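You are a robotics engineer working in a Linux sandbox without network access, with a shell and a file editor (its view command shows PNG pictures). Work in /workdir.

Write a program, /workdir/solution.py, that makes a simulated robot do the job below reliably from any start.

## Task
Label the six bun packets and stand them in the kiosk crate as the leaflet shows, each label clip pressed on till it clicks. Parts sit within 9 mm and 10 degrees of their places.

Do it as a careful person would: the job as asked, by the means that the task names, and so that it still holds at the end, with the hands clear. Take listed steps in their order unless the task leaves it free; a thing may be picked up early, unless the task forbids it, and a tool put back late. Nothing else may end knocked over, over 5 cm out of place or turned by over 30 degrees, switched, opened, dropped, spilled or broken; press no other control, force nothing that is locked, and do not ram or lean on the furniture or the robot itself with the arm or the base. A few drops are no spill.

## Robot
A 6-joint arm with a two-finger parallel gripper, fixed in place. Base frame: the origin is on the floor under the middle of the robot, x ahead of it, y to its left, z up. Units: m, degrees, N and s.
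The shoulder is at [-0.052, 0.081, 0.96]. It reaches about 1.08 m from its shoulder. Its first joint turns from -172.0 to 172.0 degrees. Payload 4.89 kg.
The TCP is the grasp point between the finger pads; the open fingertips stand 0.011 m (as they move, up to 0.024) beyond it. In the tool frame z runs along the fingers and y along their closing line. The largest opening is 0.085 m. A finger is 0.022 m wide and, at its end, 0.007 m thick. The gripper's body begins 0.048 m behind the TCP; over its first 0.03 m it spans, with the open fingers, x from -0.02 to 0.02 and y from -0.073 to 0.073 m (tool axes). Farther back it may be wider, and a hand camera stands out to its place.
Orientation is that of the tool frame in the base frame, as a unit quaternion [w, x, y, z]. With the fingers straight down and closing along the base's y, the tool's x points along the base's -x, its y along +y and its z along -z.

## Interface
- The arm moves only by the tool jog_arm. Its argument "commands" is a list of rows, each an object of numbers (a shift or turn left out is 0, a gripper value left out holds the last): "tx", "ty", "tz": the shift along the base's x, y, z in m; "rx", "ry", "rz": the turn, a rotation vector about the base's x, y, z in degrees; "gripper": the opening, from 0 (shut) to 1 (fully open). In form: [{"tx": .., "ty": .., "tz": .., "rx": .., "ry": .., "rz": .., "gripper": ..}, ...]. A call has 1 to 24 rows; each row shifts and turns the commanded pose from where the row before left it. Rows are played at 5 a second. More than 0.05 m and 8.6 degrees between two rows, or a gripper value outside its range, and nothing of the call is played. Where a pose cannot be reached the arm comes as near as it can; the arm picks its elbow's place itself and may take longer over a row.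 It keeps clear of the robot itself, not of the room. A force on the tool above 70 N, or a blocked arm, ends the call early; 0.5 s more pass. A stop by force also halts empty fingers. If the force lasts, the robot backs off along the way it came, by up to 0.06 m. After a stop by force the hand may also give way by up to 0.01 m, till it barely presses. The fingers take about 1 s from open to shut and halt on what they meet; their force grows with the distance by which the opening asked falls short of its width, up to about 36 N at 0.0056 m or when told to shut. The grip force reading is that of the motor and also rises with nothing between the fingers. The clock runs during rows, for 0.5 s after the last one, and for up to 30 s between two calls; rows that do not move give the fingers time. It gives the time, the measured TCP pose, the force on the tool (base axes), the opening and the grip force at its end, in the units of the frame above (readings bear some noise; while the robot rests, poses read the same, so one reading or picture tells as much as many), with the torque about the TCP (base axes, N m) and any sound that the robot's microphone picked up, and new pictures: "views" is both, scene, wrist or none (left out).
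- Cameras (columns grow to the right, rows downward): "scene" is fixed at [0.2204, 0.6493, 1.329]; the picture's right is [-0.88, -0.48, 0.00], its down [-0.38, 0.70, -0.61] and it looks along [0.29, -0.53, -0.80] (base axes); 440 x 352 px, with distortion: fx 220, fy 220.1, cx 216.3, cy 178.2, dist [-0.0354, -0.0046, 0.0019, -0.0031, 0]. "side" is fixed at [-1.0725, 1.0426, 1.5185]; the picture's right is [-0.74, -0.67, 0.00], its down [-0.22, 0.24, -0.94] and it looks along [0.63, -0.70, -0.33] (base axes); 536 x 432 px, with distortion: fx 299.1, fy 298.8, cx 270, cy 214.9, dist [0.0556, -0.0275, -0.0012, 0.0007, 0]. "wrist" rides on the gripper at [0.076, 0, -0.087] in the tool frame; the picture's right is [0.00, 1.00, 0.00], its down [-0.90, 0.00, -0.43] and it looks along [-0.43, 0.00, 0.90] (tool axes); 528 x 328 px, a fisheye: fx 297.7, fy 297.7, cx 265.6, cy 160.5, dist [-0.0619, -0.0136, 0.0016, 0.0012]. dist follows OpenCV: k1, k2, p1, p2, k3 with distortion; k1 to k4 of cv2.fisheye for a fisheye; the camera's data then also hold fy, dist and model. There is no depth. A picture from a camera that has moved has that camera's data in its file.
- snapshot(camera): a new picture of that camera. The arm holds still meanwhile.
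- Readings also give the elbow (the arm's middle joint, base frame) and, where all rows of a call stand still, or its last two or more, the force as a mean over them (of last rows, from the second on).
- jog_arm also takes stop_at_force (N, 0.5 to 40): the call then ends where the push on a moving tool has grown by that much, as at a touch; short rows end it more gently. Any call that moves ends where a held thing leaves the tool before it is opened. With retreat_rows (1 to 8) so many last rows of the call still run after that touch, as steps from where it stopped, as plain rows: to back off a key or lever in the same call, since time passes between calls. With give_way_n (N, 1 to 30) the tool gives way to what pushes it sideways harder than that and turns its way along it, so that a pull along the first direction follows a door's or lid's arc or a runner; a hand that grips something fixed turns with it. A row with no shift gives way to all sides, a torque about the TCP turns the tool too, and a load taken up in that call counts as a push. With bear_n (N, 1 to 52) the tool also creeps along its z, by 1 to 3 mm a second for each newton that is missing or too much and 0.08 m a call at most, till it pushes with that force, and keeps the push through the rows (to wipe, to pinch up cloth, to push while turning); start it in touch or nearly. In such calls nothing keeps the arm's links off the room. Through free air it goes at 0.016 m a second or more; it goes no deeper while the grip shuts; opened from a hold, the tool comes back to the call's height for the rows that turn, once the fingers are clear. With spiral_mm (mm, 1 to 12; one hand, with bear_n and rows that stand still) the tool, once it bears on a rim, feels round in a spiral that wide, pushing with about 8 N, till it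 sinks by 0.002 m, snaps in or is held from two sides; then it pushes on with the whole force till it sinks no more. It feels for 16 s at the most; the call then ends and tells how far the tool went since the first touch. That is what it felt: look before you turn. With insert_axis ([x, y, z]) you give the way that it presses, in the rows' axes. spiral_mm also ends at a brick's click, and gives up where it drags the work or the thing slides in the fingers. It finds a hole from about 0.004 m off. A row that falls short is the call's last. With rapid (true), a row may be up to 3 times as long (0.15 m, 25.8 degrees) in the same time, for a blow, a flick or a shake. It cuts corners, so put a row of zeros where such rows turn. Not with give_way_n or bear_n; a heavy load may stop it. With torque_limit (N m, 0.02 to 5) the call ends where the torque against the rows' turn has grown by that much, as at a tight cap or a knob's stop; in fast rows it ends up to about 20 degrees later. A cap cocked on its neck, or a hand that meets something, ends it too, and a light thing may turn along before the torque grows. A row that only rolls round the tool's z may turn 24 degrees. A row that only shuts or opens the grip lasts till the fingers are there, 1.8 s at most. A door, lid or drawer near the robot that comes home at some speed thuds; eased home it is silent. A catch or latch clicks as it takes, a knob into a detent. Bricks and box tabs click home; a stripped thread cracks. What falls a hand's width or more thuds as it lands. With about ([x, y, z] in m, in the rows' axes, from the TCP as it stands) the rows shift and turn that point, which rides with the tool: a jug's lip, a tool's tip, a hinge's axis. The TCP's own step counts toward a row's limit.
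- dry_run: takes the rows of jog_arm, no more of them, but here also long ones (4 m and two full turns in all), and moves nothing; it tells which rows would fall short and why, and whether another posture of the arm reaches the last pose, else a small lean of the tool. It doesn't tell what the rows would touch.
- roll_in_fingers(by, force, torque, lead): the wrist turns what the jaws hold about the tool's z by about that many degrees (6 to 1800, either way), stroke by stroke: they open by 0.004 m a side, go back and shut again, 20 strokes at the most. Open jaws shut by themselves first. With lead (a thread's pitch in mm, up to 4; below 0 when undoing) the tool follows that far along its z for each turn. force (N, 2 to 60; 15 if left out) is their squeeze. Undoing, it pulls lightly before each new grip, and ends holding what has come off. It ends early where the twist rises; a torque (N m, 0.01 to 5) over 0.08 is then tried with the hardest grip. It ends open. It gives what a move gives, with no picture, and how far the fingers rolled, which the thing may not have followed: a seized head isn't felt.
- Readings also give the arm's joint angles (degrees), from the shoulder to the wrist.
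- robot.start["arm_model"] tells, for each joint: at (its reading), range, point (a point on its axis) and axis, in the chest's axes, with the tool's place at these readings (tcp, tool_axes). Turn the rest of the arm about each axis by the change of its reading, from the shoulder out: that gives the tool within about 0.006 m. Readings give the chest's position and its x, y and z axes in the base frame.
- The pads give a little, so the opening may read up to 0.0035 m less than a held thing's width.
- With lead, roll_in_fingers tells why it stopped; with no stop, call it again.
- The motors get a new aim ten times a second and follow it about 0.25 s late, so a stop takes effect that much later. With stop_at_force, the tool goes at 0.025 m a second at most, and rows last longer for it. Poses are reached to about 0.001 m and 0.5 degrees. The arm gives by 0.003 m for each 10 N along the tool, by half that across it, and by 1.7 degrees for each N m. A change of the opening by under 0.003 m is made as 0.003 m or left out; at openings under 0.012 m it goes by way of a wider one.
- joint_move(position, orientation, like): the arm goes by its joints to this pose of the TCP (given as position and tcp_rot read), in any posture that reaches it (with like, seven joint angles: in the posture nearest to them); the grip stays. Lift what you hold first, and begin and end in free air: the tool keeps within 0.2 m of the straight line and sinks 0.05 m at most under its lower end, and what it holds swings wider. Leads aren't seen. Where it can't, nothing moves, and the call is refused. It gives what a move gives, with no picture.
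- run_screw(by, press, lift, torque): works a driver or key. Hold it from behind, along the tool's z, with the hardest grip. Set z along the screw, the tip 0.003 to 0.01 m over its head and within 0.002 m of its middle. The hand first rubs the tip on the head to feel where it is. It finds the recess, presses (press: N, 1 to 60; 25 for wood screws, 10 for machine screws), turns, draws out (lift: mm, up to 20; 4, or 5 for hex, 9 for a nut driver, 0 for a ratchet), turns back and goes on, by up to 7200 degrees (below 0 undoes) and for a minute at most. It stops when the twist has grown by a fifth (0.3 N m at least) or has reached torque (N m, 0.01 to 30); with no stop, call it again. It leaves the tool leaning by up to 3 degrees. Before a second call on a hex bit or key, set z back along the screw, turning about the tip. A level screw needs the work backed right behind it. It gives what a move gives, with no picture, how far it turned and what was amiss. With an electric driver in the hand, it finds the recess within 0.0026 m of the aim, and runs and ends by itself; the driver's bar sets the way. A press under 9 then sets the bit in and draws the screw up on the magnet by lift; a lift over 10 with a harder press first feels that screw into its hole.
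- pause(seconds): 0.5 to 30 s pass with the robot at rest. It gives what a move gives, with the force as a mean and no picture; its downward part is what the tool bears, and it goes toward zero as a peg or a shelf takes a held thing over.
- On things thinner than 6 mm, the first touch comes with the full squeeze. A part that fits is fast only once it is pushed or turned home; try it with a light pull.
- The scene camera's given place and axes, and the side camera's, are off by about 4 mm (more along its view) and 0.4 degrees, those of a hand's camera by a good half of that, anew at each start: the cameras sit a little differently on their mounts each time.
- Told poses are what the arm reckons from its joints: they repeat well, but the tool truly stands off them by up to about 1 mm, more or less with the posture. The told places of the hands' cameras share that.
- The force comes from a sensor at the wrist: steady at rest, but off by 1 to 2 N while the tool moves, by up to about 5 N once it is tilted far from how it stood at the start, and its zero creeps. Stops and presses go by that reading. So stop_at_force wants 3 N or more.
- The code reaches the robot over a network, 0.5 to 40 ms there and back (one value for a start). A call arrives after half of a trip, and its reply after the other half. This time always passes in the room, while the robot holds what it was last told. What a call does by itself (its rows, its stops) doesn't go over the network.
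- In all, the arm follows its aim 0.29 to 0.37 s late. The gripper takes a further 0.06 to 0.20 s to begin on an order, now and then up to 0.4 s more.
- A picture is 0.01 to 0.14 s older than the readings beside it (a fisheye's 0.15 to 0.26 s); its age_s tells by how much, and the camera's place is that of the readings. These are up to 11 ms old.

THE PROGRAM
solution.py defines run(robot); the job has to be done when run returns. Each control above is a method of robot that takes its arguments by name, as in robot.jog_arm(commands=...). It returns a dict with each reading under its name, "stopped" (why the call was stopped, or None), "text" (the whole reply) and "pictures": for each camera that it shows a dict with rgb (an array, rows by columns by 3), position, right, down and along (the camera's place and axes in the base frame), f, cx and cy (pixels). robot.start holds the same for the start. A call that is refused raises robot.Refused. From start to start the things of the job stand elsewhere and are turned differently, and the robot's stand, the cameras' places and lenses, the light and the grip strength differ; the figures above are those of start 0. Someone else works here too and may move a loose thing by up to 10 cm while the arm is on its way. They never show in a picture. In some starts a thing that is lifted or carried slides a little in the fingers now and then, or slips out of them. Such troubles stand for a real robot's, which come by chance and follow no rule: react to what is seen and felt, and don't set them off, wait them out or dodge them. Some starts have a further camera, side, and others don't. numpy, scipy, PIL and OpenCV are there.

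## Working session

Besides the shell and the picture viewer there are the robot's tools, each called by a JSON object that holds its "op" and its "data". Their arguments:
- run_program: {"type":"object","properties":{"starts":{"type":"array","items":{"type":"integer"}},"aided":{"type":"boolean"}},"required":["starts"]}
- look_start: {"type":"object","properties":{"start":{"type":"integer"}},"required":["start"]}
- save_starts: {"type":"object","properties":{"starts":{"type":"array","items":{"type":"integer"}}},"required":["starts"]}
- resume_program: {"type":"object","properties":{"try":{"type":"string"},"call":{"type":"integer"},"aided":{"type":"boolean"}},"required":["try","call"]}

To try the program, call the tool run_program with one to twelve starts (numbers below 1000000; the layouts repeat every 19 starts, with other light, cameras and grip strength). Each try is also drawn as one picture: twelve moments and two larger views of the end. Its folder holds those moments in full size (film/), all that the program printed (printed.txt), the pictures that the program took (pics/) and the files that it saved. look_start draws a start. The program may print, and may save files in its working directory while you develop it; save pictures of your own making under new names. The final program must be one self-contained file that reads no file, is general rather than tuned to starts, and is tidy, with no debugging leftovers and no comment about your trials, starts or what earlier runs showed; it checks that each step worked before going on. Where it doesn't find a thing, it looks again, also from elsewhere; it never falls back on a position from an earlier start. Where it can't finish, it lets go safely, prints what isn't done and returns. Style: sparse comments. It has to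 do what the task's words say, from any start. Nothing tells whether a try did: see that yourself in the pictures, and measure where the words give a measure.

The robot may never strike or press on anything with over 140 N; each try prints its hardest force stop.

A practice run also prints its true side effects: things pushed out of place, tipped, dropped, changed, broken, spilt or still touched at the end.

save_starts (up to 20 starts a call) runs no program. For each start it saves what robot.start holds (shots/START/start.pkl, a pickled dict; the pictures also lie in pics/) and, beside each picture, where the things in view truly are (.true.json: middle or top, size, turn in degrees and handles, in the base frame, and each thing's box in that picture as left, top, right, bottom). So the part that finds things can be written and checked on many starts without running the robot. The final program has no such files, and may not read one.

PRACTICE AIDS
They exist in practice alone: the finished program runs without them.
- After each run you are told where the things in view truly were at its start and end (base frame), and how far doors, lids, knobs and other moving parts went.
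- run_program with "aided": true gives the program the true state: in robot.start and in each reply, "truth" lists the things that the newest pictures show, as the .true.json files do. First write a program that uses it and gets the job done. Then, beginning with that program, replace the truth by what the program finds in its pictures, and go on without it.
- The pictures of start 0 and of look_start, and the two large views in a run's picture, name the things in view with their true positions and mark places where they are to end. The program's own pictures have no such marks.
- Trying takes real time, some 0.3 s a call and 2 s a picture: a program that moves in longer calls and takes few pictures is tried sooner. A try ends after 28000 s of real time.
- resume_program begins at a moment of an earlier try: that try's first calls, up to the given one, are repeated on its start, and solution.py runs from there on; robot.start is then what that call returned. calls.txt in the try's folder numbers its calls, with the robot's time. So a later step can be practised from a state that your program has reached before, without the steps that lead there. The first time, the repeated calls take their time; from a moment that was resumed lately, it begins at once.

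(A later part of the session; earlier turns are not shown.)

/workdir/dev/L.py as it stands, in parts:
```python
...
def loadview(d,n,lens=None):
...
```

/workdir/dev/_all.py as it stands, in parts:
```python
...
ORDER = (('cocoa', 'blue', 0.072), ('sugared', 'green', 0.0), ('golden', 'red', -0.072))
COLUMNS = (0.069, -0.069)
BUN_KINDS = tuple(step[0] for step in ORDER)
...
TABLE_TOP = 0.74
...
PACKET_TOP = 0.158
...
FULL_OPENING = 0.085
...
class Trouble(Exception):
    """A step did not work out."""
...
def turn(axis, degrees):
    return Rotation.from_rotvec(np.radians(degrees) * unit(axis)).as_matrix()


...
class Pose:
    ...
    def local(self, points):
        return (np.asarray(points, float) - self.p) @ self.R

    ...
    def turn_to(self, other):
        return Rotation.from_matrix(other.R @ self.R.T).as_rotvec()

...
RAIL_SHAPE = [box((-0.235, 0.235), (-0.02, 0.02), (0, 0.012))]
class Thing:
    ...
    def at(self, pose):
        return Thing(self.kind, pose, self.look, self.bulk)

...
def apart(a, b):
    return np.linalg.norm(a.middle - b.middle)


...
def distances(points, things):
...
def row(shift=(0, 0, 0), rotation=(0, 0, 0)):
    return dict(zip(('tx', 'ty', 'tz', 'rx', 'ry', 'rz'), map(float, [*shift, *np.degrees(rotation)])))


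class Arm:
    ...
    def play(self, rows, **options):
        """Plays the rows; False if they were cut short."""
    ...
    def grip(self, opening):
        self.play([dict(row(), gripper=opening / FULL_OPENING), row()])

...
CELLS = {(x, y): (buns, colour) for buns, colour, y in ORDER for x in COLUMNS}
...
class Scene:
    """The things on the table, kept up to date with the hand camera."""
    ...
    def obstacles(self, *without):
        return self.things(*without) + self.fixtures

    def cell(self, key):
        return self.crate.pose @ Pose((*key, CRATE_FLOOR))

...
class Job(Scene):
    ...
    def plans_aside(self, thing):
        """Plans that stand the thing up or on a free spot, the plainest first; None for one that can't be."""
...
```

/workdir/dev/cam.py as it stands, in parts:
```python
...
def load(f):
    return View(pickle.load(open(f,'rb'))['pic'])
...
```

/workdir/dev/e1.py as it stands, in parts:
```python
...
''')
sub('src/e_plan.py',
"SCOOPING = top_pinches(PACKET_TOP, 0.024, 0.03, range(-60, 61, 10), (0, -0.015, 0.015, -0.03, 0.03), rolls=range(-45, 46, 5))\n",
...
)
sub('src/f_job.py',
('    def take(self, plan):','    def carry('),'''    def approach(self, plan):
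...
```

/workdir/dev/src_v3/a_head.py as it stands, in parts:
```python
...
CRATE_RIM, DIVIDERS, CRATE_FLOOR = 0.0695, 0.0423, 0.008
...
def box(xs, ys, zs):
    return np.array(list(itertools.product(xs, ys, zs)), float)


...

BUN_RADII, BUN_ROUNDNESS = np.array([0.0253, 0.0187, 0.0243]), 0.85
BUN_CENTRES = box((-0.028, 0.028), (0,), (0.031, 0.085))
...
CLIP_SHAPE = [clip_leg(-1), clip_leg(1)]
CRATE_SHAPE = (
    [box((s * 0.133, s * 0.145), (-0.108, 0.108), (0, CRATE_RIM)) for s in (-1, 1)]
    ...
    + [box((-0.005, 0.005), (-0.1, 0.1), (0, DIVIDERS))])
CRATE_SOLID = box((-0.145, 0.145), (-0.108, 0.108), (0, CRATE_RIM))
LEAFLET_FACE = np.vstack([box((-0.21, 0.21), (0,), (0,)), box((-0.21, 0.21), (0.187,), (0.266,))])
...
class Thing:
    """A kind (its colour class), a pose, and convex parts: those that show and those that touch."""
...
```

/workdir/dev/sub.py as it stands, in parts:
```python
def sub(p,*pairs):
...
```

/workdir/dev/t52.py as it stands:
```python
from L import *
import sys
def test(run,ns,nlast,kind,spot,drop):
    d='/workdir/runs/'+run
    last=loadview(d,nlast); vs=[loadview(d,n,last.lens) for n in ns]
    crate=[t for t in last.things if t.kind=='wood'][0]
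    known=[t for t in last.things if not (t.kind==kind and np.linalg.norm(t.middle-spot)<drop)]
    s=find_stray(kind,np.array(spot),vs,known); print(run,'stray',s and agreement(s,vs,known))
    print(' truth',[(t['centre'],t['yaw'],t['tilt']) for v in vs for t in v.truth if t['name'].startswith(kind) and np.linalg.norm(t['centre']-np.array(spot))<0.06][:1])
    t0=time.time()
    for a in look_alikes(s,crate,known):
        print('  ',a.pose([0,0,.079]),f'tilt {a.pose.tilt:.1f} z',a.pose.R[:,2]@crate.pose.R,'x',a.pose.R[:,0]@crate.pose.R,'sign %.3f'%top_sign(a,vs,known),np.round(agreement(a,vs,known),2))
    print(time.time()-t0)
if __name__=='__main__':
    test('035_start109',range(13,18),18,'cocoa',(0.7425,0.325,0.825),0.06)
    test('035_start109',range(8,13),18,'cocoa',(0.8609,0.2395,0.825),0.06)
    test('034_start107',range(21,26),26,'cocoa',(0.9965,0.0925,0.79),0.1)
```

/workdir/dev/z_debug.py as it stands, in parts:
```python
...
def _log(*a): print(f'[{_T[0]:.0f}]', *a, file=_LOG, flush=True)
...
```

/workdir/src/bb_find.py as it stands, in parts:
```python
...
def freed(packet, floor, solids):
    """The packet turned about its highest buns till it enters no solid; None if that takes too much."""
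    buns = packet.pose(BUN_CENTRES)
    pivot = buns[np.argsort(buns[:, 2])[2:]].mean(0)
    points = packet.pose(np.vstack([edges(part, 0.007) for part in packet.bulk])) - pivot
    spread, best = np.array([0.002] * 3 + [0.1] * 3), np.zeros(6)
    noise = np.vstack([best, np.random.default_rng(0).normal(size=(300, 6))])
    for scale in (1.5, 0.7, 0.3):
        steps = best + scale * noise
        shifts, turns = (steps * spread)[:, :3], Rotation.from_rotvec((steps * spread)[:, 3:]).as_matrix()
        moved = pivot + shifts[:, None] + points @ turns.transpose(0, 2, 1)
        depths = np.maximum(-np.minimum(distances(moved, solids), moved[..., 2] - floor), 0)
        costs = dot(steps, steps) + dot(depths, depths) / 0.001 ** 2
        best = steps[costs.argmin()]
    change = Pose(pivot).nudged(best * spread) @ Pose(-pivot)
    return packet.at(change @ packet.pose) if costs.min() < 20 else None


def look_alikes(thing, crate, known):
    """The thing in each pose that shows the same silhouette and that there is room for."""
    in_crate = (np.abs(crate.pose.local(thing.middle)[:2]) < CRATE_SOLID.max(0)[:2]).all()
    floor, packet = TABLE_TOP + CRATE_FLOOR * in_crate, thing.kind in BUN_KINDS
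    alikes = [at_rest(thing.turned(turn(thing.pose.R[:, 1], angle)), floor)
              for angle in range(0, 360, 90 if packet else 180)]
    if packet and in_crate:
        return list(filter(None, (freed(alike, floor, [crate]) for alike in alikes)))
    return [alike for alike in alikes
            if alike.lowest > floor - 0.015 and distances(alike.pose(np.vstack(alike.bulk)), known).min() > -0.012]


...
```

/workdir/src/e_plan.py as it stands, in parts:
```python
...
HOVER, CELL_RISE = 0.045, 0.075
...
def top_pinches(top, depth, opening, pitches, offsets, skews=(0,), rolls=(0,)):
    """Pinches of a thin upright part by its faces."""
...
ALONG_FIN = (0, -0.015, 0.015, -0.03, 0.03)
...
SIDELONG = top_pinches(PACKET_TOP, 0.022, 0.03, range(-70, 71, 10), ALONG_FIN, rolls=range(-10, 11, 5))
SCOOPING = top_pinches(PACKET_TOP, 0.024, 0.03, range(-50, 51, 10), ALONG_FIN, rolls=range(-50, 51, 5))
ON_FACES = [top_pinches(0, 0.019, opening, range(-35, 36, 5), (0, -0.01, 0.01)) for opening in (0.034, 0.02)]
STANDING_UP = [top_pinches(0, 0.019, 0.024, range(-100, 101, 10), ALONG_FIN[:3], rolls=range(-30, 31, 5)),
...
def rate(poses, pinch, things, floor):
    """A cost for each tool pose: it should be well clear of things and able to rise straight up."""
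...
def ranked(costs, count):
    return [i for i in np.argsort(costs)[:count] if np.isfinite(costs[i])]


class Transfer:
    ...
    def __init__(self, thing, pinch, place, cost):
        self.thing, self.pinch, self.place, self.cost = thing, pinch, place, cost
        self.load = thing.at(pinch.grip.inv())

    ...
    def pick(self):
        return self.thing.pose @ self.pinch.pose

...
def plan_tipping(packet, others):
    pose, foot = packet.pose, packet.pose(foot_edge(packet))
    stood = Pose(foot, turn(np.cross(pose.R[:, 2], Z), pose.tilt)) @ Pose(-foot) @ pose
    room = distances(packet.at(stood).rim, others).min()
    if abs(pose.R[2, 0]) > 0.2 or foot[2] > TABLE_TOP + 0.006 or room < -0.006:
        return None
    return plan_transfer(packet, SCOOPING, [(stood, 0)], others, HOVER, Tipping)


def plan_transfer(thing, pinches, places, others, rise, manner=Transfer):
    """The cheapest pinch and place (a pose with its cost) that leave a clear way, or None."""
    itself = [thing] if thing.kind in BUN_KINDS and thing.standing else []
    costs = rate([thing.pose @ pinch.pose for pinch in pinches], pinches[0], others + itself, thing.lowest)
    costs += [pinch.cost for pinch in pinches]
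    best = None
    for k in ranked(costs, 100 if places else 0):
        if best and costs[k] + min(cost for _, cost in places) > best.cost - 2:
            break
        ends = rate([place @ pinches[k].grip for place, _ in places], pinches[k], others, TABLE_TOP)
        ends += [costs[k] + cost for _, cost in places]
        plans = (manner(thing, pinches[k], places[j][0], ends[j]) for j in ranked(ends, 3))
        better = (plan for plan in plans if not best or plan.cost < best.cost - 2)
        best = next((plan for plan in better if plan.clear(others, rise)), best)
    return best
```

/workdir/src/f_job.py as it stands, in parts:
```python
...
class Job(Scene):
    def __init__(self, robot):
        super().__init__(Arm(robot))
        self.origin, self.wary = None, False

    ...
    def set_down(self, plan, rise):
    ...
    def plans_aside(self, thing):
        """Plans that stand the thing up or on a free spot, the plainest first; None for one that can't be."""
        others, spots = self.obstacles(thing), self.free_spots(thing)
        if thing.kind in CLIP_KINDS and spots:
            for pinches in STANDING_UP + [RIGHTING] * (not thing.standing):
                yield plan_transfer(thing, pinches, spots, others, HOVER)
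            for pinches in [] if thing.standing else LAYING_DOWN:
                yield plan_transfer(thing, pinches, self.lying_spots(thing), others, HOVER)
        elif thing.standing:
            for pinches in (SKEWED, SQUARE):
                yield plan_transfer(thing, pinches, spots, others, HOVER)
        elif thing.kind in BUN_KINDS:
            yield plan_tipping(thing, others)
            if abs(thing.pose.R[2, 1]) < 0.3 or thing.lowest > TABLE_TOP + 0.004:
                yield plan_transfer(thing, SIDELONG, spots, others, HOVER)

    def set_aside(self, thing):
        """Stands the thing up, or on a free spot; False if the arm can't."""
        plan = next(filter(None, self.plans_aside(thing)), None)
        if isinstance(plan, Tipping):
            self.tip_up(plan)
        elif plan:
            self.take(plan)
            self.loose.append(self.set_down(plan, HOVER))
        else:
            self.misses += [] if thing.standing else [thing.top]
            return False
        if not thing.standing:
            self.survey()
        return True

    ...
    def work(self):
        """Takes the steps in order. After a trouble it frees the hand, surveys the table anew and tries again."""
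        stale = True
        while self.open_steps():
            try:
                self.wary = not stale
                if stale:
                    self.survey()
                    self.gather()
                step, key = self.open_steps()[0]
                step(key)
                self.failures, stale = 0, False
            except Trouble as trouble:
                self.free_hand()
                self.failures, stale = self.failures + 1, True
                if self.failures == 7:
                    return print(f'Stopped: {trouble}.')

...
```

```bash
cd /workdir/dev && sed -i 's/return packet.at(change @ packet.pose) if costs.min() < 20 else None/print("cost",costs.min(),best); return packet.at(change @ packet.pose) if costs.min() < 2000 else None/; s/\[0.002\] \* 3 + \[0.1\] \* 3/[0.003] * 3 + [0.12] * 3/' ../src/bb_find.py && sed -i "s/range(21,26),26/[20,21,22,14,15,16,17,18,19],23/" t52.py && python3 t52.py
```

```text
035_start109 stray (np.float64(0.5296901992183367), 37873)
 truth [([0.711, 0.336, 0.827], -45.0, 28)]
cost 23.469372085712493 [ 0.1438 -0.3267  1.3347  0.7275 -0.3274 -0.6825]
cost 34.25818540925166 [ 2.0196 -0.2801  1.5985  2.9242 -3.6807  0.2707]
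cost 30.195183096847448 [-0.1091  1.0538 -0.6747  0.7466 -4.5776  0.415 ]
cost 31.312644768386907 [ 0.266   1.291   0.2906  0.8173 -5.0064  0.3456]
   [0.713  0.3355 0.8282] tilt 44.5 z [-0.0282 -0.7009  0.7127] x [-0.992   0.1076  0.0665] sign 0.010 [    0.5 39625. ]
   [0.7192 0.3657 0.8238] tilt 91.8 z [-0.9995 -0.0019 -0.0311] x [ 0.008   0.9488 -0.3157] sign 0.009 [    0.24 48222.  ]
   [0.7452 0.3624 0.8121] tilt 112.9 z [ 0.1528  0.9087 -0.3886] x [ 0.9581 -0.0397  0.2838] sign 0.008 [    0.37 43361.  ]
   [0.7447 0.3369 0.8261] tilt 72.1 z [ 0.9496 -0.0601  0.3078] x [-0.1698 -0.9237  0.3434] sign 0.008 [    0.3 42928. ]
3.4919850826263428
035_start109 stray (np.float64(0.5448159645787926), 23609)
 truth [([0.829, 0.256, 0.827], 135.0, 0)]
cost 65.2286023342929 [ 0.8983  0.5443  3.6568  2.611  -6.1622 -0.5833]
cost 51.588383238934085 [ 0.4765  2.0213  3.3325 -0.3778  1.9114  0.1516]
cost 10.554149045355802 [ 0.747   0.4357  2.7652 -0.4185  1.4063 -0.086 ]
cost 33.178727911137685 [ 0.742   0.6437  2.5023 -0.4509  1.1632  0.1759]
   [0.8701 0.2696 0.8092] tilt 125.1 z [ 0.3582  0.7355 -0.575 ] x [ 0.9311 -0.2361  0.2781] sign 0.008 [    0.26 41502.  ]
   [0.8441 0.2462 0.8078] tilt 93.0 z [ 0.9986 -0.0056 -0.0529] x [0.0531 0.0573 0.9969] sign 0.006 [    0.4 26228. ]
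   [0.8324 0.2564 0.8281] tilt 1.1 z [0.0056 0.0185 0.9998] x [-0.9995  0.0309  0.005 ] sign 0.007 [    0.51 26061.  ]
   [0.8178 0.2716 0.806 ] tilt 90.9 z [-0.9999 -0.0014 -0.0157] x [ 0.0157  0.0008 -0.9999] sign 0.000 [    0.49 25315.  ]
3.3296327590942383
034_start107 stray (np.float64(0.7249914306470188), 38740)
 truth []
cost 0.3432824851491554 [ 0.1994  0.2435  0.3705 -0.0302  0.2513 -0.2071]
cost 0.8305506835792853 [-0.2672  0.299  -0.4019 -0.4226  0.5374  0.2021]
cost 4.709627746207133 [-0.5724 -0.1003  0.0067 -1.1708  0.8595 -1.5041]
cost 0.0030718171608971837 [0. 0. 0. 0. 0. 0.]
   [0.9663 0.1364 0.8284] tilt 89.6 z [-0.9994  0.0353  0.0068] x [-0.033  -0.8268 -0.5616] sign 0.009 [    0.71 38945.  ]
   [0.967  0.1067 0.8164] tilt 120.9 z [ 0.013  -0.8581 -0.5134] x [0.9999 0.0143 0.0014] sign 0.000 [    0.71 39009.  ]
   [0.9868 0.1037 0.8318] tilt 86.9 z [ 0.9813 -0.1845  0.0544] x [0.1429 0.8886 0.4359] sign 0.009 [    0.63 40290.  ]
   [0.993  0.132  0.8388] tilt 54.4 z [0.0018 0.8136 0.5815] x [-0.9999  0.0105 -0.0115] sign 0.022 [    0.72 38699.  ]
5.059845209121704
```

```bash
cd /workdir/dev && cat > e_tmp.py <<'EOF'
from sub import sub
sub('src/a_head.py',
("CRATE_SHAPE = (","CRATE_SOLID ="),'''CRATE_SHAPE = crate_shape(0.145, 0.108)
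''',
'''BUN_RADII, BUN_ROUNDNESS =''','''def crate_shape(x, y):
    """Walls that reach out to x and y, and the dividers."""
    return ([box((s * 0.133, s * x), (-y, y), (0, CRATE_RIM)) for s in (-1, 1)]
            + [box((-x, x), (s * 0.1, s * y), (0, CRATE_RIM)) for s in (-1, 1)]
            + [box((-0.133, 0.133), (s * 0.0285, s * 0.0435), (0, DIVIDERS)) for s in (-1, 1)]
            + [box((-0.005, 0.005), (-0.1, 0.1), (0, DIVIDERS))])


BUN_RADII, BUN_ROUNDNESS =''')
sub('src/bb_find.py','''        return list(filter(None, (freed(alike, floor, [crate]) for alike in alikes)))
''','''        thick_walled = Thing('wood', crate.pose, crate_shape(0.18, 0.145))
        return list(filter(None, (freed(alike, floor, [thick_walled]) for alike in alikes)))
''')
EOF
python3 e_tmp.py; rm e_tmp.py; python3 t52.py
```

```text
035_start109 stray (np.float64(0.5296901992183367), 37873)
 truth [([0.711, 0.336, 0.827], -45.0, 28)]
cost 9.75637308159181 [-1.3173 -1.5026  2.0459 -0.9036  0.742   0.4157]
cost 757.8763570050597 [-2.2333 -3.621   0.915   3.9561  0.9449 -1.8273]
cost 1684.1307590852105 [-3.9145 -1.9886  2.2281 -0.0516 -0.2038 -0.3478]
cost 36.55260367367444 [-0.9896 -2.1082  3.4731 -1.6771 -0.0342  0.203 ]
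   [0.7077 0.3314 0.8295] tilt 31.4 z [ 0.019  -0.5213  0.8532] x [-0.9998 -0.0172  0.0117] sign 0.010 [    0.44 35322.  ]
   [0.7059 0.3566 0.8252] tilt 63.1 z [-0.8737  0.1778  0.4527] x [-0.1204  0.8227 -0.5555] sign 0.009 [    0.29 43006.  ]
   [0.721  0.3481 0.8028] tilt 139.8 z [ 0.0421  0.6445 -0.7634] x [ 0.9974 -0.0715 -0.0055] sign 0.000 [    0.35 41280.  ]
   [0.7332 0.3204 0.8177] tilt 83.1 z [0.9927 0.0009 0.1208] x [-0.1025 -0.5236  0.8458] sign 0.000 [    0.33 36232.  ]
3.3632447719573975
035_start109 stray (np.float64(0.5448159645787926), 23609)
 truth [([0.829, 0.256, 0.827], 135.0, 0)]
cost 4993.385485175387 [ 0.7414  1.9135  2.1265  1.3903 -8.2687 -0.0814]
cost 3064.130807042711 [ 2.0817  0.0115  2.6166 -0.1912  2.4675  0.2608]
cost 10.554149045355802 [ 0.747   0.4357  2.7652 -0.4185  1.4063 -0.086 ]
cost 33.178727911137685 [ 0.742   0.6437  2.5023 -0.4509  1.1632  0.1759]
   [0.8324 0.2564 0.8281] tilt 1.1 z [0.0056 0.0185 0.9998] x [-0.9995  0.0309  0.005 ] sign 0.007 [    0.51 26061.  ]
   [0.8178 0.2716 0.806 ] tilt 90.9 z [-0.9999 -0.0014 -0.0157] x [ 0.0157  0.0008 -0.9999] sign 0.000 [    0.49 25315.  ]
1.9084858894348145
034_start107 stray (np.float64(0.7249914306470188), 38740)
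 truth []
cost 0.3432824851491554 [ 0.1994  0.2435  0.3705 -0.0302  0.2513 -0.2071]
cost 0.8305506835792853 [-0.2672  0.299  -0.4019 -0.4226  0.5374  0.2021]
cost 4.709627746207133 [-0.5724 -0.1003  0.0067 -1.1708  0.8595 -1.5041]
cost 0.0030718171608971837 [0. 0. 0. 0. 0. 0.]
   [0.9663 0.1364 0.8284] tilt 89.6 z [-0.9994  0.0353  0.0068] x [-0.033  -0.8268 -0.5616] sign 0.009 [    0.71 38945.  ]
   [0.967  0.1067 0.8164] tilt 120.9 z [ 0.013  -0.8581 -0.5134] x [0.9999 0.0143 0.0014] sign 0.000 [    0.71 39009.  ]
   [0.9868 0.1037 0.8318] tilt 86.9 z [ 0.9813 -0.1845  0.0544] x [0.1429 0.8886 0.4359] sign 0.009 [    0.63 40290.  ]
   [0.993  0.132  0.8388] tilt 54.4 z [0.0018 0.8136 0.5815] x [-0.9999  0.0105 -0.0115] sign 0.022 [    0.72 38699.  ]
5.15183162689209
```

```bash
cd /workdir/dev && cat > e_tmp.py <<'EOF'
from sub import sub
sub('src/bb_find.py','print("cost",costs.min(),best); ','','< 2000 else','< 25 else')
sub('src/e_plan.py',
"SCOOPING = top_pinches(PACKET_TOP, 0.024, 0.03, range(-50, 51, 10), ALONG_FIN, rolls=range(-50, 51, 5))\n",
"""SCOOPING = [top_pinches(PACKET_TOP, 0.024, opening, range(-50, 51, 10), ALONG_FIN, rolls=range(-50, 51, 5))
            for opening in (0.044, 0.03)]
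""",
("    room = distances(packet.at(stood)","def plan_transfer("),'''    on_table = foot[2] < TABLE_TOP + 0.005
    in_the_way = [thing for thing in others if on_table or thing.kind != 'wood']
    if abs(pose.R[2, 0]) > 0.25 or pose.tilt > 110 or distances(packet.at(stood).rim, in_the_way).min() < -0.006:
        return None
    plans = (plan_transfer(packet, pinches, [(stood, 0)], others, HOVER, Tipping) for pinches in SCOOPING)
    return next(filter(None, plans), None)


''')
EOF
python3 e_tmp.py; rm e_tmp.py; cat > t53.py <<'EOF'
from L import *
def mkjob(run,n,ns):
    d='/workdir/runs/'+run; last=loadview(d,n)
    j=Job.__new__(Job); Scene.__init__(j,None)
    j.site=last.site; j.crate=[t for t in last.things if t.kind=='wood'][0]; j.fixtures=last.fixtures; j.loose=last.loose
    j.rail=[t for t in last.things if t.look is RAIL_SHAPE]
    for t in last.things:
        if t not in j.loose and t is not j.crate and t not in j.rail:
            key=min(CELLS,key=lambda k:np.linalg.norm(j.cell(k).p[:2]-t.pose.p[:2])); (j.placed if t.kind in BUN_KINDS else j.labelled)[key]=t
    j.views=[loadview(d,k,last.lens) for k in ns]
    return j
def show(p):
    if not p: return None
    return f'{type(p).__name__} open {p.pinch.opening} cost {p.cost:.0f} pick z-axis {p.pick.R[:,2]} mis {np.degrees(np.linalg.norm(p.pinch.pose.turn_to(p.pinch.grip))):.0f}'
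if __name__=='__main__':
    j=mkjob('034_start107',23,range(14,20))
    t=[t for t in j.loose if not t.standing][0]
    t0=time.time(); print([show(p) for p in j.plans_aside(t)],time.time()-t0)
    others=j.obstacles(t)
    for name,P in (('scoop',SCOOPING[0]),('side',SIDELONG),('wide',top_pinches(PACKET_TOP,0.024,0.044,range(-80,81,10),ALONG_FIN,rolls=range(-85,86,5)))):
        c=rate([t.pose@p.pose for p in P],P[0],others,t.lowest); k=ranked(c+[p.cost for p in P],5); print(name,np.isfinite(c).sum(),[(round(P[i].cost),round(c[i]),round(np.degrees(np.linalg.norm(P[i].pose.turn_to(P[i].grip))))) for i in k])
    def lean(s): return Pose((0,s*(0.0285-0.02),0),turn(X,-s*28))@Pose((0,-s*0.021,0))@Pose((0,0,0))
    j.loose.remove(t)
    for key in list(CELLS)[:4]:
        q=Thing('cocoa',j.cell(key)@Pose((0,-0.0085,0),turn(X,28))@Pose((0,0.021,0))); j.loose.append(q)
        t0=time.time(); print(key,q.pose([0,0,.079]),[show(p) for p in j.plans_aside(q)],time.time()-t0); j.loose.remove(q)
EOF
python3 t53.py
```

```text
['Tipping open 0.044 cost 41 pick z-axis [ 0.4159 -0.3642 -0.8333] mis 45', None] 0.1263720989227295
scoop 22 [(40, 1, 45), (38, 4, 40), (38, 4, 40), (42, 0, 50), (45, 2, 40)]
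side 0 []
wide 732 [(34, 2, 25), (36, 0, 30), (37, 0, 25), (38, 0, 35), (40, 0, 30)]
(0.069, 0.072) [0.9496 0.098  0.8276] ['Tipping open 0.044 cost 7 pick z-axis [ 0.5537  0.0712 -0.8297] mis 0', 'Transfer open 0.03 cost 14 pick z-axis [ 0.3313  0.3326 -0.8829] mis 0'] 0.607262372970581
(-0.069, 0.072) [0.8518 0.1954 0.8276] ['Tipping open 0.044 cost 0 pick z-axis [ 0.3313  0.3326 -0.8829] mis 0', 'Transfer open 0.03 cost 14 pick z-axis [ 0.3313  0.3326 -0.8829] mis 0'] 0.6319644451141357
(0.069, 0.0) [0.8988 0.047  0.8276] ['Tipping open 0.044 cost 0 pick z-axis [ 0.3313  0.3326 -0.8829] mis 0', 'Transfer open 0.03 cost 14 pick z-axis [ 0.3313  0.3326 -0.8829] mis 0'] 0.5275275707244873
(-0.069, 0.0) [0.801  0.1444 0.8276] ['Tipping open 0.044 cost 0 pick z-axis [ 0.3313  0.3326 -0.8829] mis 0', 'Transfer open 0.03 cost 14 pick z-axis [ 0.3313  0.3326 -0.8829] mis 0'] 0.6430881023406982
```

```bash
cd /workdir/dev && cat > e_tmp.py <<'EOF'
from sub import sub
sub('src/e_plan.py','''def plan_transfer(thing''','''def plan_lifting(packet, spots, others):
    """Lifts a fallen packet by its fin; never with a grip that would lever its foot down onto what it lies on."""
    if abs(packet.pose.R[2, 1]) > 0.3 and packet.lowest < TABLE_TOP + 0.004:
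        return None
    up = packet.pose.R[2]
    pinches = [pinch for pinch in SIDELONG if up @ (pinch.pose.R - pinch.grip.R)[:, 2] > -0.02]
    return plan_transfer(packet, pinches, spots, others, HOVER)


def plan_transfer(thing''')
sub('src/f_job.py',
('''        elif thing.kind in BUN_KINDS:
            yield plan_tipping''','''    def set_aside'''),'''        elif thing.kind in BUN_KINDS:
            plans = plan_tipping(thing, others), plan_lifting(thing, spots, others)
            on_top = thing.lowest > TABLE_TOP + DIVIDERS - 0.015
            yield from plans[::-1] if on_top else plans

''',
'''        plan = next(filter(None, self.plans_aside(thing)), None)
''','''        if thing.standing and any(apart(thing, other) < 0.015 for other in self.put_aside):
            return False
        plan = next(filter(None, self.plans_aside(thing)), None)
''',
'''            self.loose.append(self.set_down(plan, HOVER))
''','''            self.loose.append(self.set_down(plan, HOVER))
            self.put_aside.append(self.loose[-1])
''',
'''"""Stands the thing up, or on a free spot; False if the arm can't."""''','''"""Stands the thing up, or on a free spot; False if the arm can't, or has just put it there."""''',
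"self.origin, self.wary = None, False","self.origin, self.wary, self.put_aside = None, False, []",
"self.failures, stale = 0, False","self.failures, self.put_aside, stale = 0, [], False")
EOF
python3 e_tmp.py; rm e_tmp.py; cat > overcrate.py <<'EOF'


# ======== drop packets over the crate (development only)
_rng = [None]; _dropped = set(); _key = [None]
_go = Scene.go
def _dgo(self, goal):
    if _rng[0] is None: _rng[0] = np.random.default_rng(int(self.arm.robot.start['pictures']['wrist']['rgb'].sum()) + 1)
    inside = lambda p: (np.abs(self.crate.pose.local(p)[:2]) < (0.155, 0.118)).all()
    if not (self.load and self.load.kind in BUN_KINDS and len(self.placed) not in _dropped and inside(goal.p)): return _go(self, goal)
    _dropped.add(len(self.placed)); arm = self.arm; play = arm.play
    def cut(rows, **o):
        ps = arm.pose.p + np.cumsum([[r['tx'], r['ty'], r['tz']] for r in rows], 0)
        ok = [i for i, p in enumerate(ps) if inside(p) and i > 3]
        k = int(_rng[0].choice(ok)); op = (arm.opening + 0.012) / FULL_OPENING
        rows = (rows + [row()] * 3)[:k + 4]
        rows = rows[:k] + [dict(r, gripper=min(op, 1)) for r in rows[k:]]
        head, tail = rows[:-20], rows[-20:]
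        if head: play(head)
        play(tail); _log('   DROP', self.load.kind, 'at', self.crate.pose.local(ps[k]), f'{ok.index(k)}/{len(ok)}'); del arm.play
        arm.grip(0)
        raise Trouble('dropped on purpose')
    arm.play = cut
    return _go(self, goal)
Scene.go = _dgo
Job.open_steps = lambda self: [(self.fill, (x, y)) for _, _, y in ORDER for x in COLUMNS if (x, y) not in self.placed]
Job.finish = lambda self: _log('placed', len(self.placed))
_fh = Job.free_hand
def _fh2(self):
    _fh(self)
    if self.failures >= 4: self.failures = 6
Job.free_hand = _fh2
EOF
cd ..; python3 dev/mk.py dev/overcrate.py
```

```text
1772 lines
```

{"op": "run_program", "data": {"starts": [52,50,57,62], "aided": true}}

```text
start 52: the program ran to its end; ended at 504 s after 276 calls; force stops 0; side effects: none; picture: runs/036_start52/film.png
truly, at the start (base frame, m): golden bun packet middle [0.691, 0.596, 0.819], turned 111.0 degrees; golden bun packet middle [0.856, -0.004, 0.819], turned -81.0 degrees; sugared bun packet middle [0.962, 0.175, 0.819], turned -18.0 degrees; sugared bun packet middle [0.511, 0.498, 0.819], turned -48.0 degrees; cocoa bun packet middle [0.555, 0.377, 0.819], turned -124.0 degrees; cocoa bun packet middle [0.892, 0.09, 0.819], turned -47.0 degrees; red label clip middle [0.7, 0.003, 0.777], turned -43.0 degrees; red label clip middle [0.532, 0.157, 0.777], turned -43.0 degrees; green label clip middle [0.476, 0.208, 0.777], turned -43.0 degrees; green label clip middle [0.644, 0.054, 0.777], turned -43.0 degrees; blue label clip middle [0.588, 0.106, 0.777], turned -43.0 degrees; blue label clip middle [0.756, -0.049, 0.777], turned -43.0 degrees; red sticker middle [0.281, 0.564, 0.815], turned -45.0 degrees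; label feeder middle [0.315, 0.598, 0.777], turned -45.0 degrees; gift box right inner wall middle [0.187, 0.655, 0.741], turned to 0.0 degrees (shut 90.0, open 0.0); gift box right wall top middle [0.166, 0.676, 0.741], turned to 0.0 degrees (shut 90.0, open 0.0)
truly, at the end (base frame, m): golden bun packet middle [0.691, 0.596, 0.819], turned 111.0 degrees; golden bun packet middle [0.477, 0.707, 0.819], turned 60.0 degrees; sugared bun packet middle [0.418, 0.395, 0.819], turned 48.0 degrees; sugared bun packet middle [0.511, 0.498, 0.819], turned -48.0 degrees; cocoa bun packet middle [0.831, 0.253, 0.827], turned 134.0 degrees; cocoa bun packet middle [0.978, 0.087, 0.761], turned -101.0 degrees; red label clip middle [0.7, 0.003, 0.777], turned -43.0 degrees; red label clip middle [0.532, 0.157, 0.777], turned -43.0 degrees; green label clip middle [0.476, 0.208, 0.777], turned -43.0 degrees; green label clip middle [0.644, 0.054, 0.777], turned -43.0 degrees; blue label clip middle [0.588, 0.106, 0.777], turned -43.0 degrees; blue label clip middle [0.756, -0.049, 0.777], turned -43.0 degrees; wooden kiosk crate middle [0.728, 0.255, 0.776], turned -45.0 degrees; label rail middle [0.616, 0.08, 0.765], turned -43.0 degrees; leaflet middle [0.956, 0.45, 0.873], turned -45.0 degrees
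truly, parts that move: gift box right inner wall turns from 90 (shut) to 0 (open) degrees: 0 at the start, 0 to 0 on the way, 0 at the end; gift box right wall top turns from 90 (shut) to 0 (open) degrees: 0 at the start, 0 to 0 on the way, 0 at the end; gift box right lid wing turns from 90 (shut) to 0 (open) degrees: 0 at the start, 0 to 0 on the way, 0 at the end; gift box right back ear turns from 90 (shut) to 0 (open) degrees: 0 at the start, 0 to 0 on the way, 0 at the end
Stopped: no cocoa packet can be reached.

start 50: the program ran to its end; ended at 1384 s after 724 calls; force stops 0; side effects: kiosk sugared was dropped, not set down; kiosk cocoa was dropped, not set down; kiosk golden was dropped, not set down; kiosk sugared was dropped, not set down; kiosk cocoa was dropped, not set down; picture: runs/036_start50/film.png
truly, at the start (base frame, m): golden bun packet middle [0.781, 0.395, 0.819], turned -54.0 degrees; golden bun packet middle [1.122, 0.015, 0.819], turned 139.0 degrees; sugared bun packet middle [1.064, 0.156, 0.819], turned 146.0 degrees; sugared bun packet middle [0.577, 0.326, 0.819], turned 73.0 degrees; cocoa bun packet middle [0.619, 0.19, 0.819], turned 143.0 degrees; cocoa bun packet middle [1.022, -0.094, 0.819], turned -21.0 degrees; red label clip middle [0.819, -0.117, 0.777], turned -45.0 degrees; red label clip middle [0.657, 0.043, 0.777], turned -45.0 degrees; green label clip middle [0.603, 0.096, 0.777], turned -45.0 degrees; green label clip middle [0.765, -0.064, 0.777], turned -45.0 degrees; blue label clip middle [0.711, -0.011, 0.777], turned -45.0 degrees; blue label clip middle [0.873, -0.171, 0.777], turned -45.0 degrees; red sticker middle [0.423, 0.423, 0.815], turned -45.0 degrees; label feeder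 middle [0.457, 0.457, 0.777], turned -45.0 degrees; gift box right inner wall middle [0.328, 0.513, 0.741], turned to 0.0 degrees (shut 90.0, open 0.0); gift box right wall top middle [0.307, 0.534, 0.741], turned to 0.0 degrees (shut 90.0, open 0.0)
truly, at the end (base frame, m): golden bun packet middle [0.868, 0.012, 0.827], turned -45.0 degrees; golden bun packet middle [1.009, 0.238, 0.781], turned 135.0 degrees; sugared bun packet middle [0.92, 0.062, 0.827], turned 135.0 degrees; sugared bun packet middle [0.815, 0.165, 0.827], turned -45.0 degrees; cocoa bun packet middle [0.969, 0.114, 0.827], turned 135.0 degrees; cocoa bun packet middle [0.871, 0.213, 0.827], turned 135.0 degrees; red label clip middle [0.819, -0.117, 0.777], turned -45.0 degrees; red label clip middle [0.657, 0.043, 0.777], turned -45.0 degrees; green label clip middle [0.603, 0.096, 0.777], turned -45.0 degrees; green label clip middle [0.765, -0.064, 0.777], turned -45.0 degrees; blue label clip middle [0.711, -0.011, 0.777], turned -45.0 degrees; blue label clip middle [0.873, -0.171, 0.777], turned -45.0 degrees; leaflet middle [1.094, 0.352, 0.873], turned -46.0 degrees; wooden kiosk crate middle [0.87, 0.113, 0.776], turned -45.0 degrees
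truly, parts that move: gift box right inner wall turns from 90 (shut) to 0 (open) degrees: 0 at the start, 0 to 0 on the way, 0 at the end; gift box right wall top turns from 90 (shut) to 0 (open) degrees: 0 at the start, 0 to 0 on the way, 0 at the end; gift box right lid wing turns from 90 (shut) to 0 (open) degrees: 0 at the start, 0 to 0 on the way, 0 at the end; gift box right back ear turns from 90 (shut) to 0 (open) degrees: 0 at the start, 0 to 0 on the way, 0 at the end; gift box tuck flap turns from 90 (shut) to 0 (open) degrees: -0 at the start, -0 to -0 on the way, -0 at the end
Stopped: no golden packet can be reached.

start 57: the program ran to its end; ended at 490 s after 259 calls; force stops 0; side effects: none; picture: runs/036_start57/film.png
truly, at the start (base frame, m): golden bun packet middle [0.824, 0.507, 0.819], turned 133.0 degrees; golden bun packet middle [0.95, 0.419, 0.819], turned -61.0 degrees; sugared bun packet middle [1.078, 0.217, 0.819], turned -99.0 degrees; sugared bun packet middle [0.596, 0.526, 0.819], turned -54.0 degrees; cocoa bun packet middle [0.607, 0.385, 0.819], turned 129.0 degrees; cocoa bun packet middle [0.931, 0.066, 0.819], turned -51.0 degrees; red label clip middle [0.729, 0.153, 0.777], turned -41.0 degrees; red label clip middle [0.557, 0.303, 0.777], turned -41.0 degrees; green label clip middle [0.5, 0.353, 0.777], turned -41.0 degrees; green label clip middle [0.672, 0.203, 0.777], turned -41.0 degrees; blue label clip middle [0.615, 0.253, 0.777], turned -41.0 degrees; blue label clip middle [0.787, 0.103, 0.777], turned -41.0 degrees; label rail middle [0.643, 0.228, 0.765], turned -41.0 degrees
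truly, at the end (base frame, m): golden bun packet middle [0.719, 0.575, 0.819], turned -139.0 degrees; golden bun packet middle [0.945, 0.421, 0.819], turned -35.0 degrees; sugared bun packet middle [0.888, 0.285, 0.855], turned 122.0 degrees; sugared bun packet middle [0.555, 0.49, 0.819], turned -6.0 degrees; cocoa bun packet middle [0.842, 0.394, 0.827], turned 136.0 degrees; cocoa bun packet middle [0.94, 0.296, 0.827], turned -45.0 degrees; red label clip middle [0.729, 0.153, 0.777], turned -41.0 degrees; red label clip middle [0.557, 0.303, 0.777], turned -41.0 degrees; green label clip middle [0.5, 0.353, 0.777], turned -41.0 degrees; green label clip middle [0.672, 0.203, 0.777], turned -41.0 degrees; blue label clip middle [0.615, 0.253, 0.777], turned -41.0 degrees; blue label clip middle [0.787, 0.103, 0.777], turned -41.0 degrees; red sticker middle [0.387, 0.6, 0.815], turned -45.0 degrees; label feeder middle [0.421, 0.634, 0.777], turned -45.0 degrees; label rail middle [0.643, 0.228, 0.765], turned -41.0 degrees; wooden kiosk crate middle [0.834, 0.29, 0.776], turned -45.0 degrees
truly, parts that move: gift box right inner wall turns from 90 (shut) to 0 (open) degrees: 0 at the start, 0 to 0 on the way, 0 at the end; gift box right outer wall turns from 90 (shut) to 0 (open) degrees: 0 at the start, 0 to 0 on the way, 0 at the end
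Stopped: something slipped out of the fingers.

start 62: the program crashed; ended at 586 s after 331 calls; force stops 0; side effects: kiosk golden was dropped, not set down; kiosk sugared was dropped, not set down; kiosk cocoa was dropped, not set down; kiosk sugared was dropped, not set down; kiosk cocoa was dropped, not set down; kiosk golden was dropped, not set down; picture: runs/036_start62/film.png
truly, at the start (base frame, m): golden bun packet middle [0.406, 0.802, 0.819], turned -177.0 degrees; golden bun packet middle [0.684, 0.521, 0.819], turned 110.0 degrees; sugared bun packet middle [0.646, 0.766, 0.819], turned -156.0 degrees; sugared bun packet middle [0.137, 0.753, 0.819], turned 41.0 degrees; cocoa bun packet middle [0.128, 0.61, 0.819], turned -102.0 degrees; cocoa bun packet middle [0.64, 0.659, 0.819], turned -25.0 degrees; red label clip middle [0.449, 0.466, 0.777], turned 2.0 degrees; red label clip middle [0.221, 0.459, 0.777], turned 2.0 degrees; green label clip middle [0.145, 0.456, 0.777], turned 2.0 degrees; green label clip middle [0.373, 0.464, 0.777], turned 2.0 degrees; blue label clip middle [0.297, 0.461, 0.777], turned 2.0 degrees; blue label clip middle [0.525, 0.469, 0.777], turned 2.0 degrees; red sticker middle [-0.15, 0.548, 0.815], turned 0.0 degrees; label feeder middle [-0.15, 0.596, 0.777], turned 0.0 degrees
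truly, at the end (base frame, m): golden bun packet middle [0.317, 0.574, 0.827], turned -180.0 degrees; golden bun packet middle [0.447, 0.574, 0.827], turned 0.0 degrees; sugared bun packet middle [0.316, 0.64, 0.827], turned 180.0 degrees; sugared bun packet middle [0.453, 0.645, 0.827], turned -180.0 degrees; cocoa bun packet middle [0.447, 0.722, 0.827], turned -180.0 degrees; cocoa bun packet middle [0.317, 0.712, 0.827], turned -180.0 degrees; red label clip middle [0.449, 0.466, 0.777], turned 2.0 degrees; red label clip middle [0.221, 0.459, 0.777], turned 2.0 degrees; green label clip middle [0.145, 0.456, 0.777], turned 2.0 degrees; green label clip middle [0.373, 0.464, 0.777], turned 2.0 degrees; blue label clip middle [0.297, 0.461, 0.777], turned 2.0 degrees; blue label clip middle [0.525, 0.469, 0.777], turned 2.0 degrees; wooden kiosk crate middle [0.385, 0.645, 0.776], turned 0.0 degrees; label rail middle [0.335, 0.463, 0.765], turned 2.0 degrees; leaflet middle [0.342, 0.944, 0.873], turned -1.0 degrees
truly, parts that move: gift box right lid wing turns from 90 (shut) to 0 (open) degrees: 0 at the start, 0 to 0 on the way, 0 at the end; gift box right inner wall turns from 90 (shut) to 0 (open) degrees: 0 at the start, 0 to 0 on the way, 0 at the end
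Traceback (most recent call last):
  File "solution.py", line 1737, in run
    _run(_R(robot)); _log('end')
    ~~~~^^^^^^^^^^^
  File "solution.py", line 1660, in run
    job.work()
    ~~~~~~~~^^
  File "solution.py", line 1635, in work
    step, key = self.open_steps()[0]
                ~~~~~~~~~~~~~~~~~^^^
IndexError: list index out of range
```

```bash
cd /workdir; cat > dev/lo.sh <<'EOF'
#!/bin/bash
grep -E "DROP|OFF|-> examine|tip_up|take .*TILT|!! (take|tip_up|carry|sight|survey)|back_off|reply|set_aside False|!! fill [^d]" /workdir/runs/$1/log.txt | grep -vE "heard: thud'\]|stopped in row [0-9]+: (at a touch|touch)" | awk -v f=${2:-0} '{t=substr($1,2)+0} t>=f' | sed -E 's/ +/ /g; s/missing \[[^]]*\] last//; s/bun packet//' | cut -c1-${W:-150} | head -${3:-40}
EOF
chmod +x dev/lo.sh; for s in 52 50 57 62; do echo == $s; dev/lo.sh 036_start$s 0 42; done
```

```text
== 52
[58] DROP cocoa at [0.069 0.072 0.354] 18/25
[60] !! carry dropped on purpose
[68] OFF cocoa  [0.831, 0.253, 0.827] yaw 134.0 tilt 0 by 0.174
[110] DROP cocoa at [0.1475 0.0305 0.3541] 0/19
[112] !! carry dropped on purpose
[120] OFF cocoa  [0.978, 0.087, 0.761] yaw -101.0 tilt 90 by 0.231
[167] -> examine True  ['cocoa@[0.898 0.103 0.761] TILT 90 z [ 0.98 -0.19 0. ]'] [0.9752 0.0874 0.761 ] 
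[167] -> set_aside False 
[167] -> set_aside False 
[221] -> set_aside False 
[239] reply ['stopped in row 5: the held thing left the tool; the commanded pose is now the measured one'] [ 0.854 -0.0025 0.9895] [-0.2 0.5 -1. ]
[239] !! carry something slipped out of the fingers
[239] !! fill something slipped out of the fingers
[248] OFF golden  [0.855, -0.004, 0.819] yaw -81.0 tilt 0 by 0.621
[295] -> examine True  ['cocoa@[0.898 0.103 0.761] TILT 90 z [ 0.98 -0.2 -0. ]'] [0.975 0.0873 0.761 ] 
[324] -> examine True  ['golden@[ 0.853 -0.004 0.74 ]'] [ 0.8528 -0.0041 0.819 ] 
[324] -> set_aside False 
[324] -> set_aside False 
[365] -> set_aside False 
[365] !! fill no cocoa packet can be reached
[420] -> examine True  ['cocoa@[0.966 0.148 0.761] TILT 90 z [-0.2 -0.98 -0. ]'] [0.95 0.0708 0.761 ] 
[420] tip_up cocoa@[0.966 0.148 0.761] TILT 90 z [-0.2 -0.98 -0. ] pitch 10 open 0.044 mis 45 cost 26 to [0.97 0.169 0.74 ]
[451] -> tip_up 0.0403 [-0.3 -0.2 -0.7] 
[504] -> examine True  ['cocoa@[1.011 0.08 0.761] TILT 90 z [-0.98 0.2 0. ]'] [0.9337 0.0957 0.761 ] 
[504] -> set_aside False 
[504] !! fill no cocoa packet can be reached
== 50
[99] reply ['heard: thud', 'stopped in row 20: the held thing left the tool; the commanded pose is now the measured one'] [0.9976 0.2468 1.0914] [-0.2
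[99] !! carry something slipped out of the fingers
[108] OFF golden  [1.009, 0.238, 0.781] yaw 135.0 tilt 74 by 0.280
[145] -> examine True  ['golden@[0.952 0.264 0.777] TILT 90 z [ 0.7 -0.71 0. ]'] [1.0071 0.2077 0.7768] 
[145] -> set_aside False 
[174] DROP cocoa at [0.0191 0.0394 0.3555] 9/18
[175] !! carry dropped on purpose
[184] OFF cocoa  [0.908, 0.119, 0.865] yaw 132.0 tilt 1 by 0.246
[235] -> examine True  ['cocoa@[0.908 0.119 0.785]'] [0.9082 0.1189 0.8642] 
[256] -> examine True  ['golden@[1.033 0.181 0.777] TILT 90 z [-0.7 0.71 0.01]'] [0.9777 0.2376 0.7771] 
[256] -> set_aside False 
[323] DROP cocoa at [-0.0776 0.072 0.3556] 11/19
[324] !! carry dropped on purpose
[333] OFF cocoa  [0.863, 0.213, 0.842] yaw -45.0 tilt 23 by 0.146
[382] -> examine True  ['cocoa@[0.893 0.199 0.772] TILT 23 z [-0.36 0.17 0.92]'] [0.8647 0.2126 0.8449] 
[401] -> examine True  ['golden@[1.033 0.182 0.777] TILT 90 z [-0.7 0.71 0. ]'] [0.9779 0.2379 0.7766] 
[401] take cocoa@[0.893 0.199 0.772] TILT 23 z [-0.36 0.17 0.92] pitch 0 open 0.03 mis 0 cost 7 to [0.516 0.69 0.74 ]
[486] -> examine True  ['golden@[0.952 0.264 0.777] TILT 90 z [ 0.7 -0.71 -0. ]'] [1.0075 0.2079 0.7772] 
[513] reply ['stopped in row 20: the held thing left the tool; the commanded pose is now the measured one'] [0.6666 0.5623 1.0953] [-0.1 -0.3 0.2]
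[513] !! carry something slipped out of the fingers
[513] !! fill something slipped out of the fingers
[521] OFF cocoa  [0.63, 0.592, 0.819] yaw 28.0 tilt 0 by 0.586
[569] -> examine True  ['cocoa@[0.629 0.592 0.74 ]'] [0.6289 0.5917 0.819 ] 
[586] -> examine True  ['golden@[1.034 0.182 0.777] TILT 90 z [-0.71 0.71 -0. ]'] [0.9778 0.2377 0.7771] 
[586] -> set_aside False 
[608] reply ['stopped in row 7: the held thing left the tool; the commanded pose is now the measured one'] [0.6304 0.592 1.0483] [ 0.2 -0.4 -0.6]
[608] !! carry something slipped out of the fingers
[608] !! fill something slipped out of the fingers
[616] OFF cocoa  [0.634, 0.6, 0.819] yaw 27.0 tilt 0 by 0.590
[665] -> examine True  ['cocoa@[0.634 0.6 0.74 ]'] [0.6335 0.5998 0.819 ] 
[683] -> examine True  ['golden@[0.952 0.264 0.776] TILT 89 z [ 0.7 -0.71 0.01]'] [1.0072 0.2079 0.7768] 
[683] -> set_aside False 
[748] DROP sugared at [0.0197 0.0012 0.354 ] 8/18
[749] !! carry dropped on purpose
[757] OFF sugared  [0.881, 0.119, 0.865] yaw 143.0 tilt 0 by 0.372
[807] -> examine True  ['sugared@[0.879 0.121 0.789]'] [0.8788 0.121 0.8684] 
[828] -> examine True  ['golden@[1.033 0.181 0.777] TILT 90 z [-0.7 0.71 0. ]'] [0.9778 0.2375 0.7774] 
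[828] -> set_aside False 
[891] DROP sugared at [-0.069 -0. 0.242] 13/15
[892] !! carry dropped on purpose
[900] OFF sugared  [0.815, 0.165, 0.827] yaw -45.0 tilt 0 by 0.145
[937] -> examine True  ['golden@[1.033 0.182 0.777] TILT 90 z [-0.7 0.71 0.01]'] [0.9778 0.2377 0.7774] cpu 9
== 57
[93] reply ['stopped in row 5: the held thing left the tool; the commanded pose is now the measured one'] [0.9222 0.4217 1.0014] [0.2 1.2 0.3]
[93] !! carry something slipped out of the fingers
[102] OFF golden  [0.945, 0.421, 0.819] yaw -35.0 tilt 0 by 0.274
[139] -> examine True  ['golden@[0.945 0.421 0.74 ]'] [0.945 0.4211 0.819 ] 
[208] DROP cocoa at [0.0604 0.072 0.2436] 13/14
[210] !! carry dropped on purpose
[218] OFF cocoa  [0.934, 0.292, 0.827] yaw -45.0 tilt 0 by 0.339
[261] DROP cocoa at [-0.069 0.072 0.242] 10/12
[262] !! carry dropped on purpose
[271] OFF cocoa  [0.818, 0.371, 0.827] yaw 135.0 tilt 28 by 0.141
[321] -> examine True  ['cocoa@[0.841 0.397 0.761] TILT 30 z [-0.35 -0.36 0.86]'] [0.8135 0.3683 0.829 ] 
[321] tip_up cocoa@[0.841 0.397 0.761] TILT 30 z [-0.35 -0.36 0.86] pitch 0 open 0.044 mis 0 cost 1 to [0.843 0.399 0.75 ]
[351] -> tip_up 0.0395 [ 0.1 0. -0.2] 
[356] OFF cocoa  [0.841, 0.394, 0.827] yaw 135.0 tilt 0 by 0.038
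[402] DROP sugared at [ 0.0167 -0.0176 0.354 ] 7/17
[404] !! carry dropped on purpose
[412] OFF sugared  [0.888, 0.285, 0.855] yaw 122.0 tilt 41 by 0.380
[462] -> examine True  ['sugared@[0.835 0.274 0.799] TILT 43 z [0.66 0.15 0.74]'] [0.8875 0.2863 0.8571] 
[462] -> set_aside False 
[490] reply ['heard: thud', 'stopped in row 23: the held thing left the tool; the commanded pose is now the measured one'] [0.5947 0.478 1.0939] [ 0.6
[490] !! carry something slipped out of the fingers
[490] !! fill something slipped out of the fingers
== 62
[56] DROP cocoa at [0.069 0.072 0.3092] 13/18
[58] !! carry dropped on purpose
[65] OFF cocoa  [0.447, 0.69, 0.827] yaw -180.0 tilt 28 by 0.195
[116] -> examine True  ['cocoa@[0.448 0.725 0.761] TILT 27 z [ 0.02 -0.46 0.89]'] [0.4494 0.6885 0.8307] 
[116] tip_up cocoa@[0.448 0.725 0.761] TILT 27 z [ 0.02 -0.46 0.89] pitch 0 open 0.044 mis 0 cost 0 to [0.448 0.727 0.751]
[146] -> tip_up 0.0401 [-0.4 -0.8 -1. ] 
[150] OFF cocoa  [0.447, 0.722, 0.827] yaw -180.0 tilt 0 by 0.034
[203] DROP cocoa at [-0.069 0.072 0.354] 27/34
[204] !! carry dropped on purpose
[212] OFF cocoa  [0.315, 0.712, 0.827] yaw -179.0 tilt 0 by 0.133
[252] DROP sugared at [-0.1398 0.0887 0.3542] 0/19
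[254] !! carry dropped on purpose
[261] OFF sugared  [0.073, 0.784, 0.761] yaw 90.0 tilt 90 by 0.574
[307] -> examine True  ['sugared@[0.153 0.785 0.761] TILT 90 z [-1. -0.01 0. ]'] [0.0741 0.7845 0.761 ] 
[307] tip_up sugared@[0.153 0.785 0.761] TILT 90 z [-1. -0.01 0. ] pitch 10 open 0.044 mis 45 cost 26 to [0.174 0.785 0.74 ]
[340] -> tip_up 0.0395 [-0.5 -0.7 -1.4] 
[346] OFF sugared  [0.197, 0.782, 0.819] yaw 90.0 tilt 0 by 0.136
[391] -> examine True  ['sugared@[0.197 0.782 0.74 ]'] [0.1971 0.7822 0.819 ] 
[451] DROP sugared at [-0.0776 0. 0.3108] 14/19
[452] !! carry dropped on purpose
[461] OFF sugared  [0.316, 0.64, 0.827] yaw 180.0 tilt 0 by 0.137
[508] DROP golden at [ 0.069 -0.072 0.2644] 14/17
[509] !! carry dropped on purpose
[517] OFF golden  [0.447, 0.574, 0.827] yaw 0.0 tilt 0 by 0.231
[559] DROP golden at [-0.069 -0.072 0.242] 15/17
[560] !! carry dropped on purpose
[568] OFF golden  [0.317, 0.574, 0.827] yaw -180.0 tilt 0 by 0.129
```

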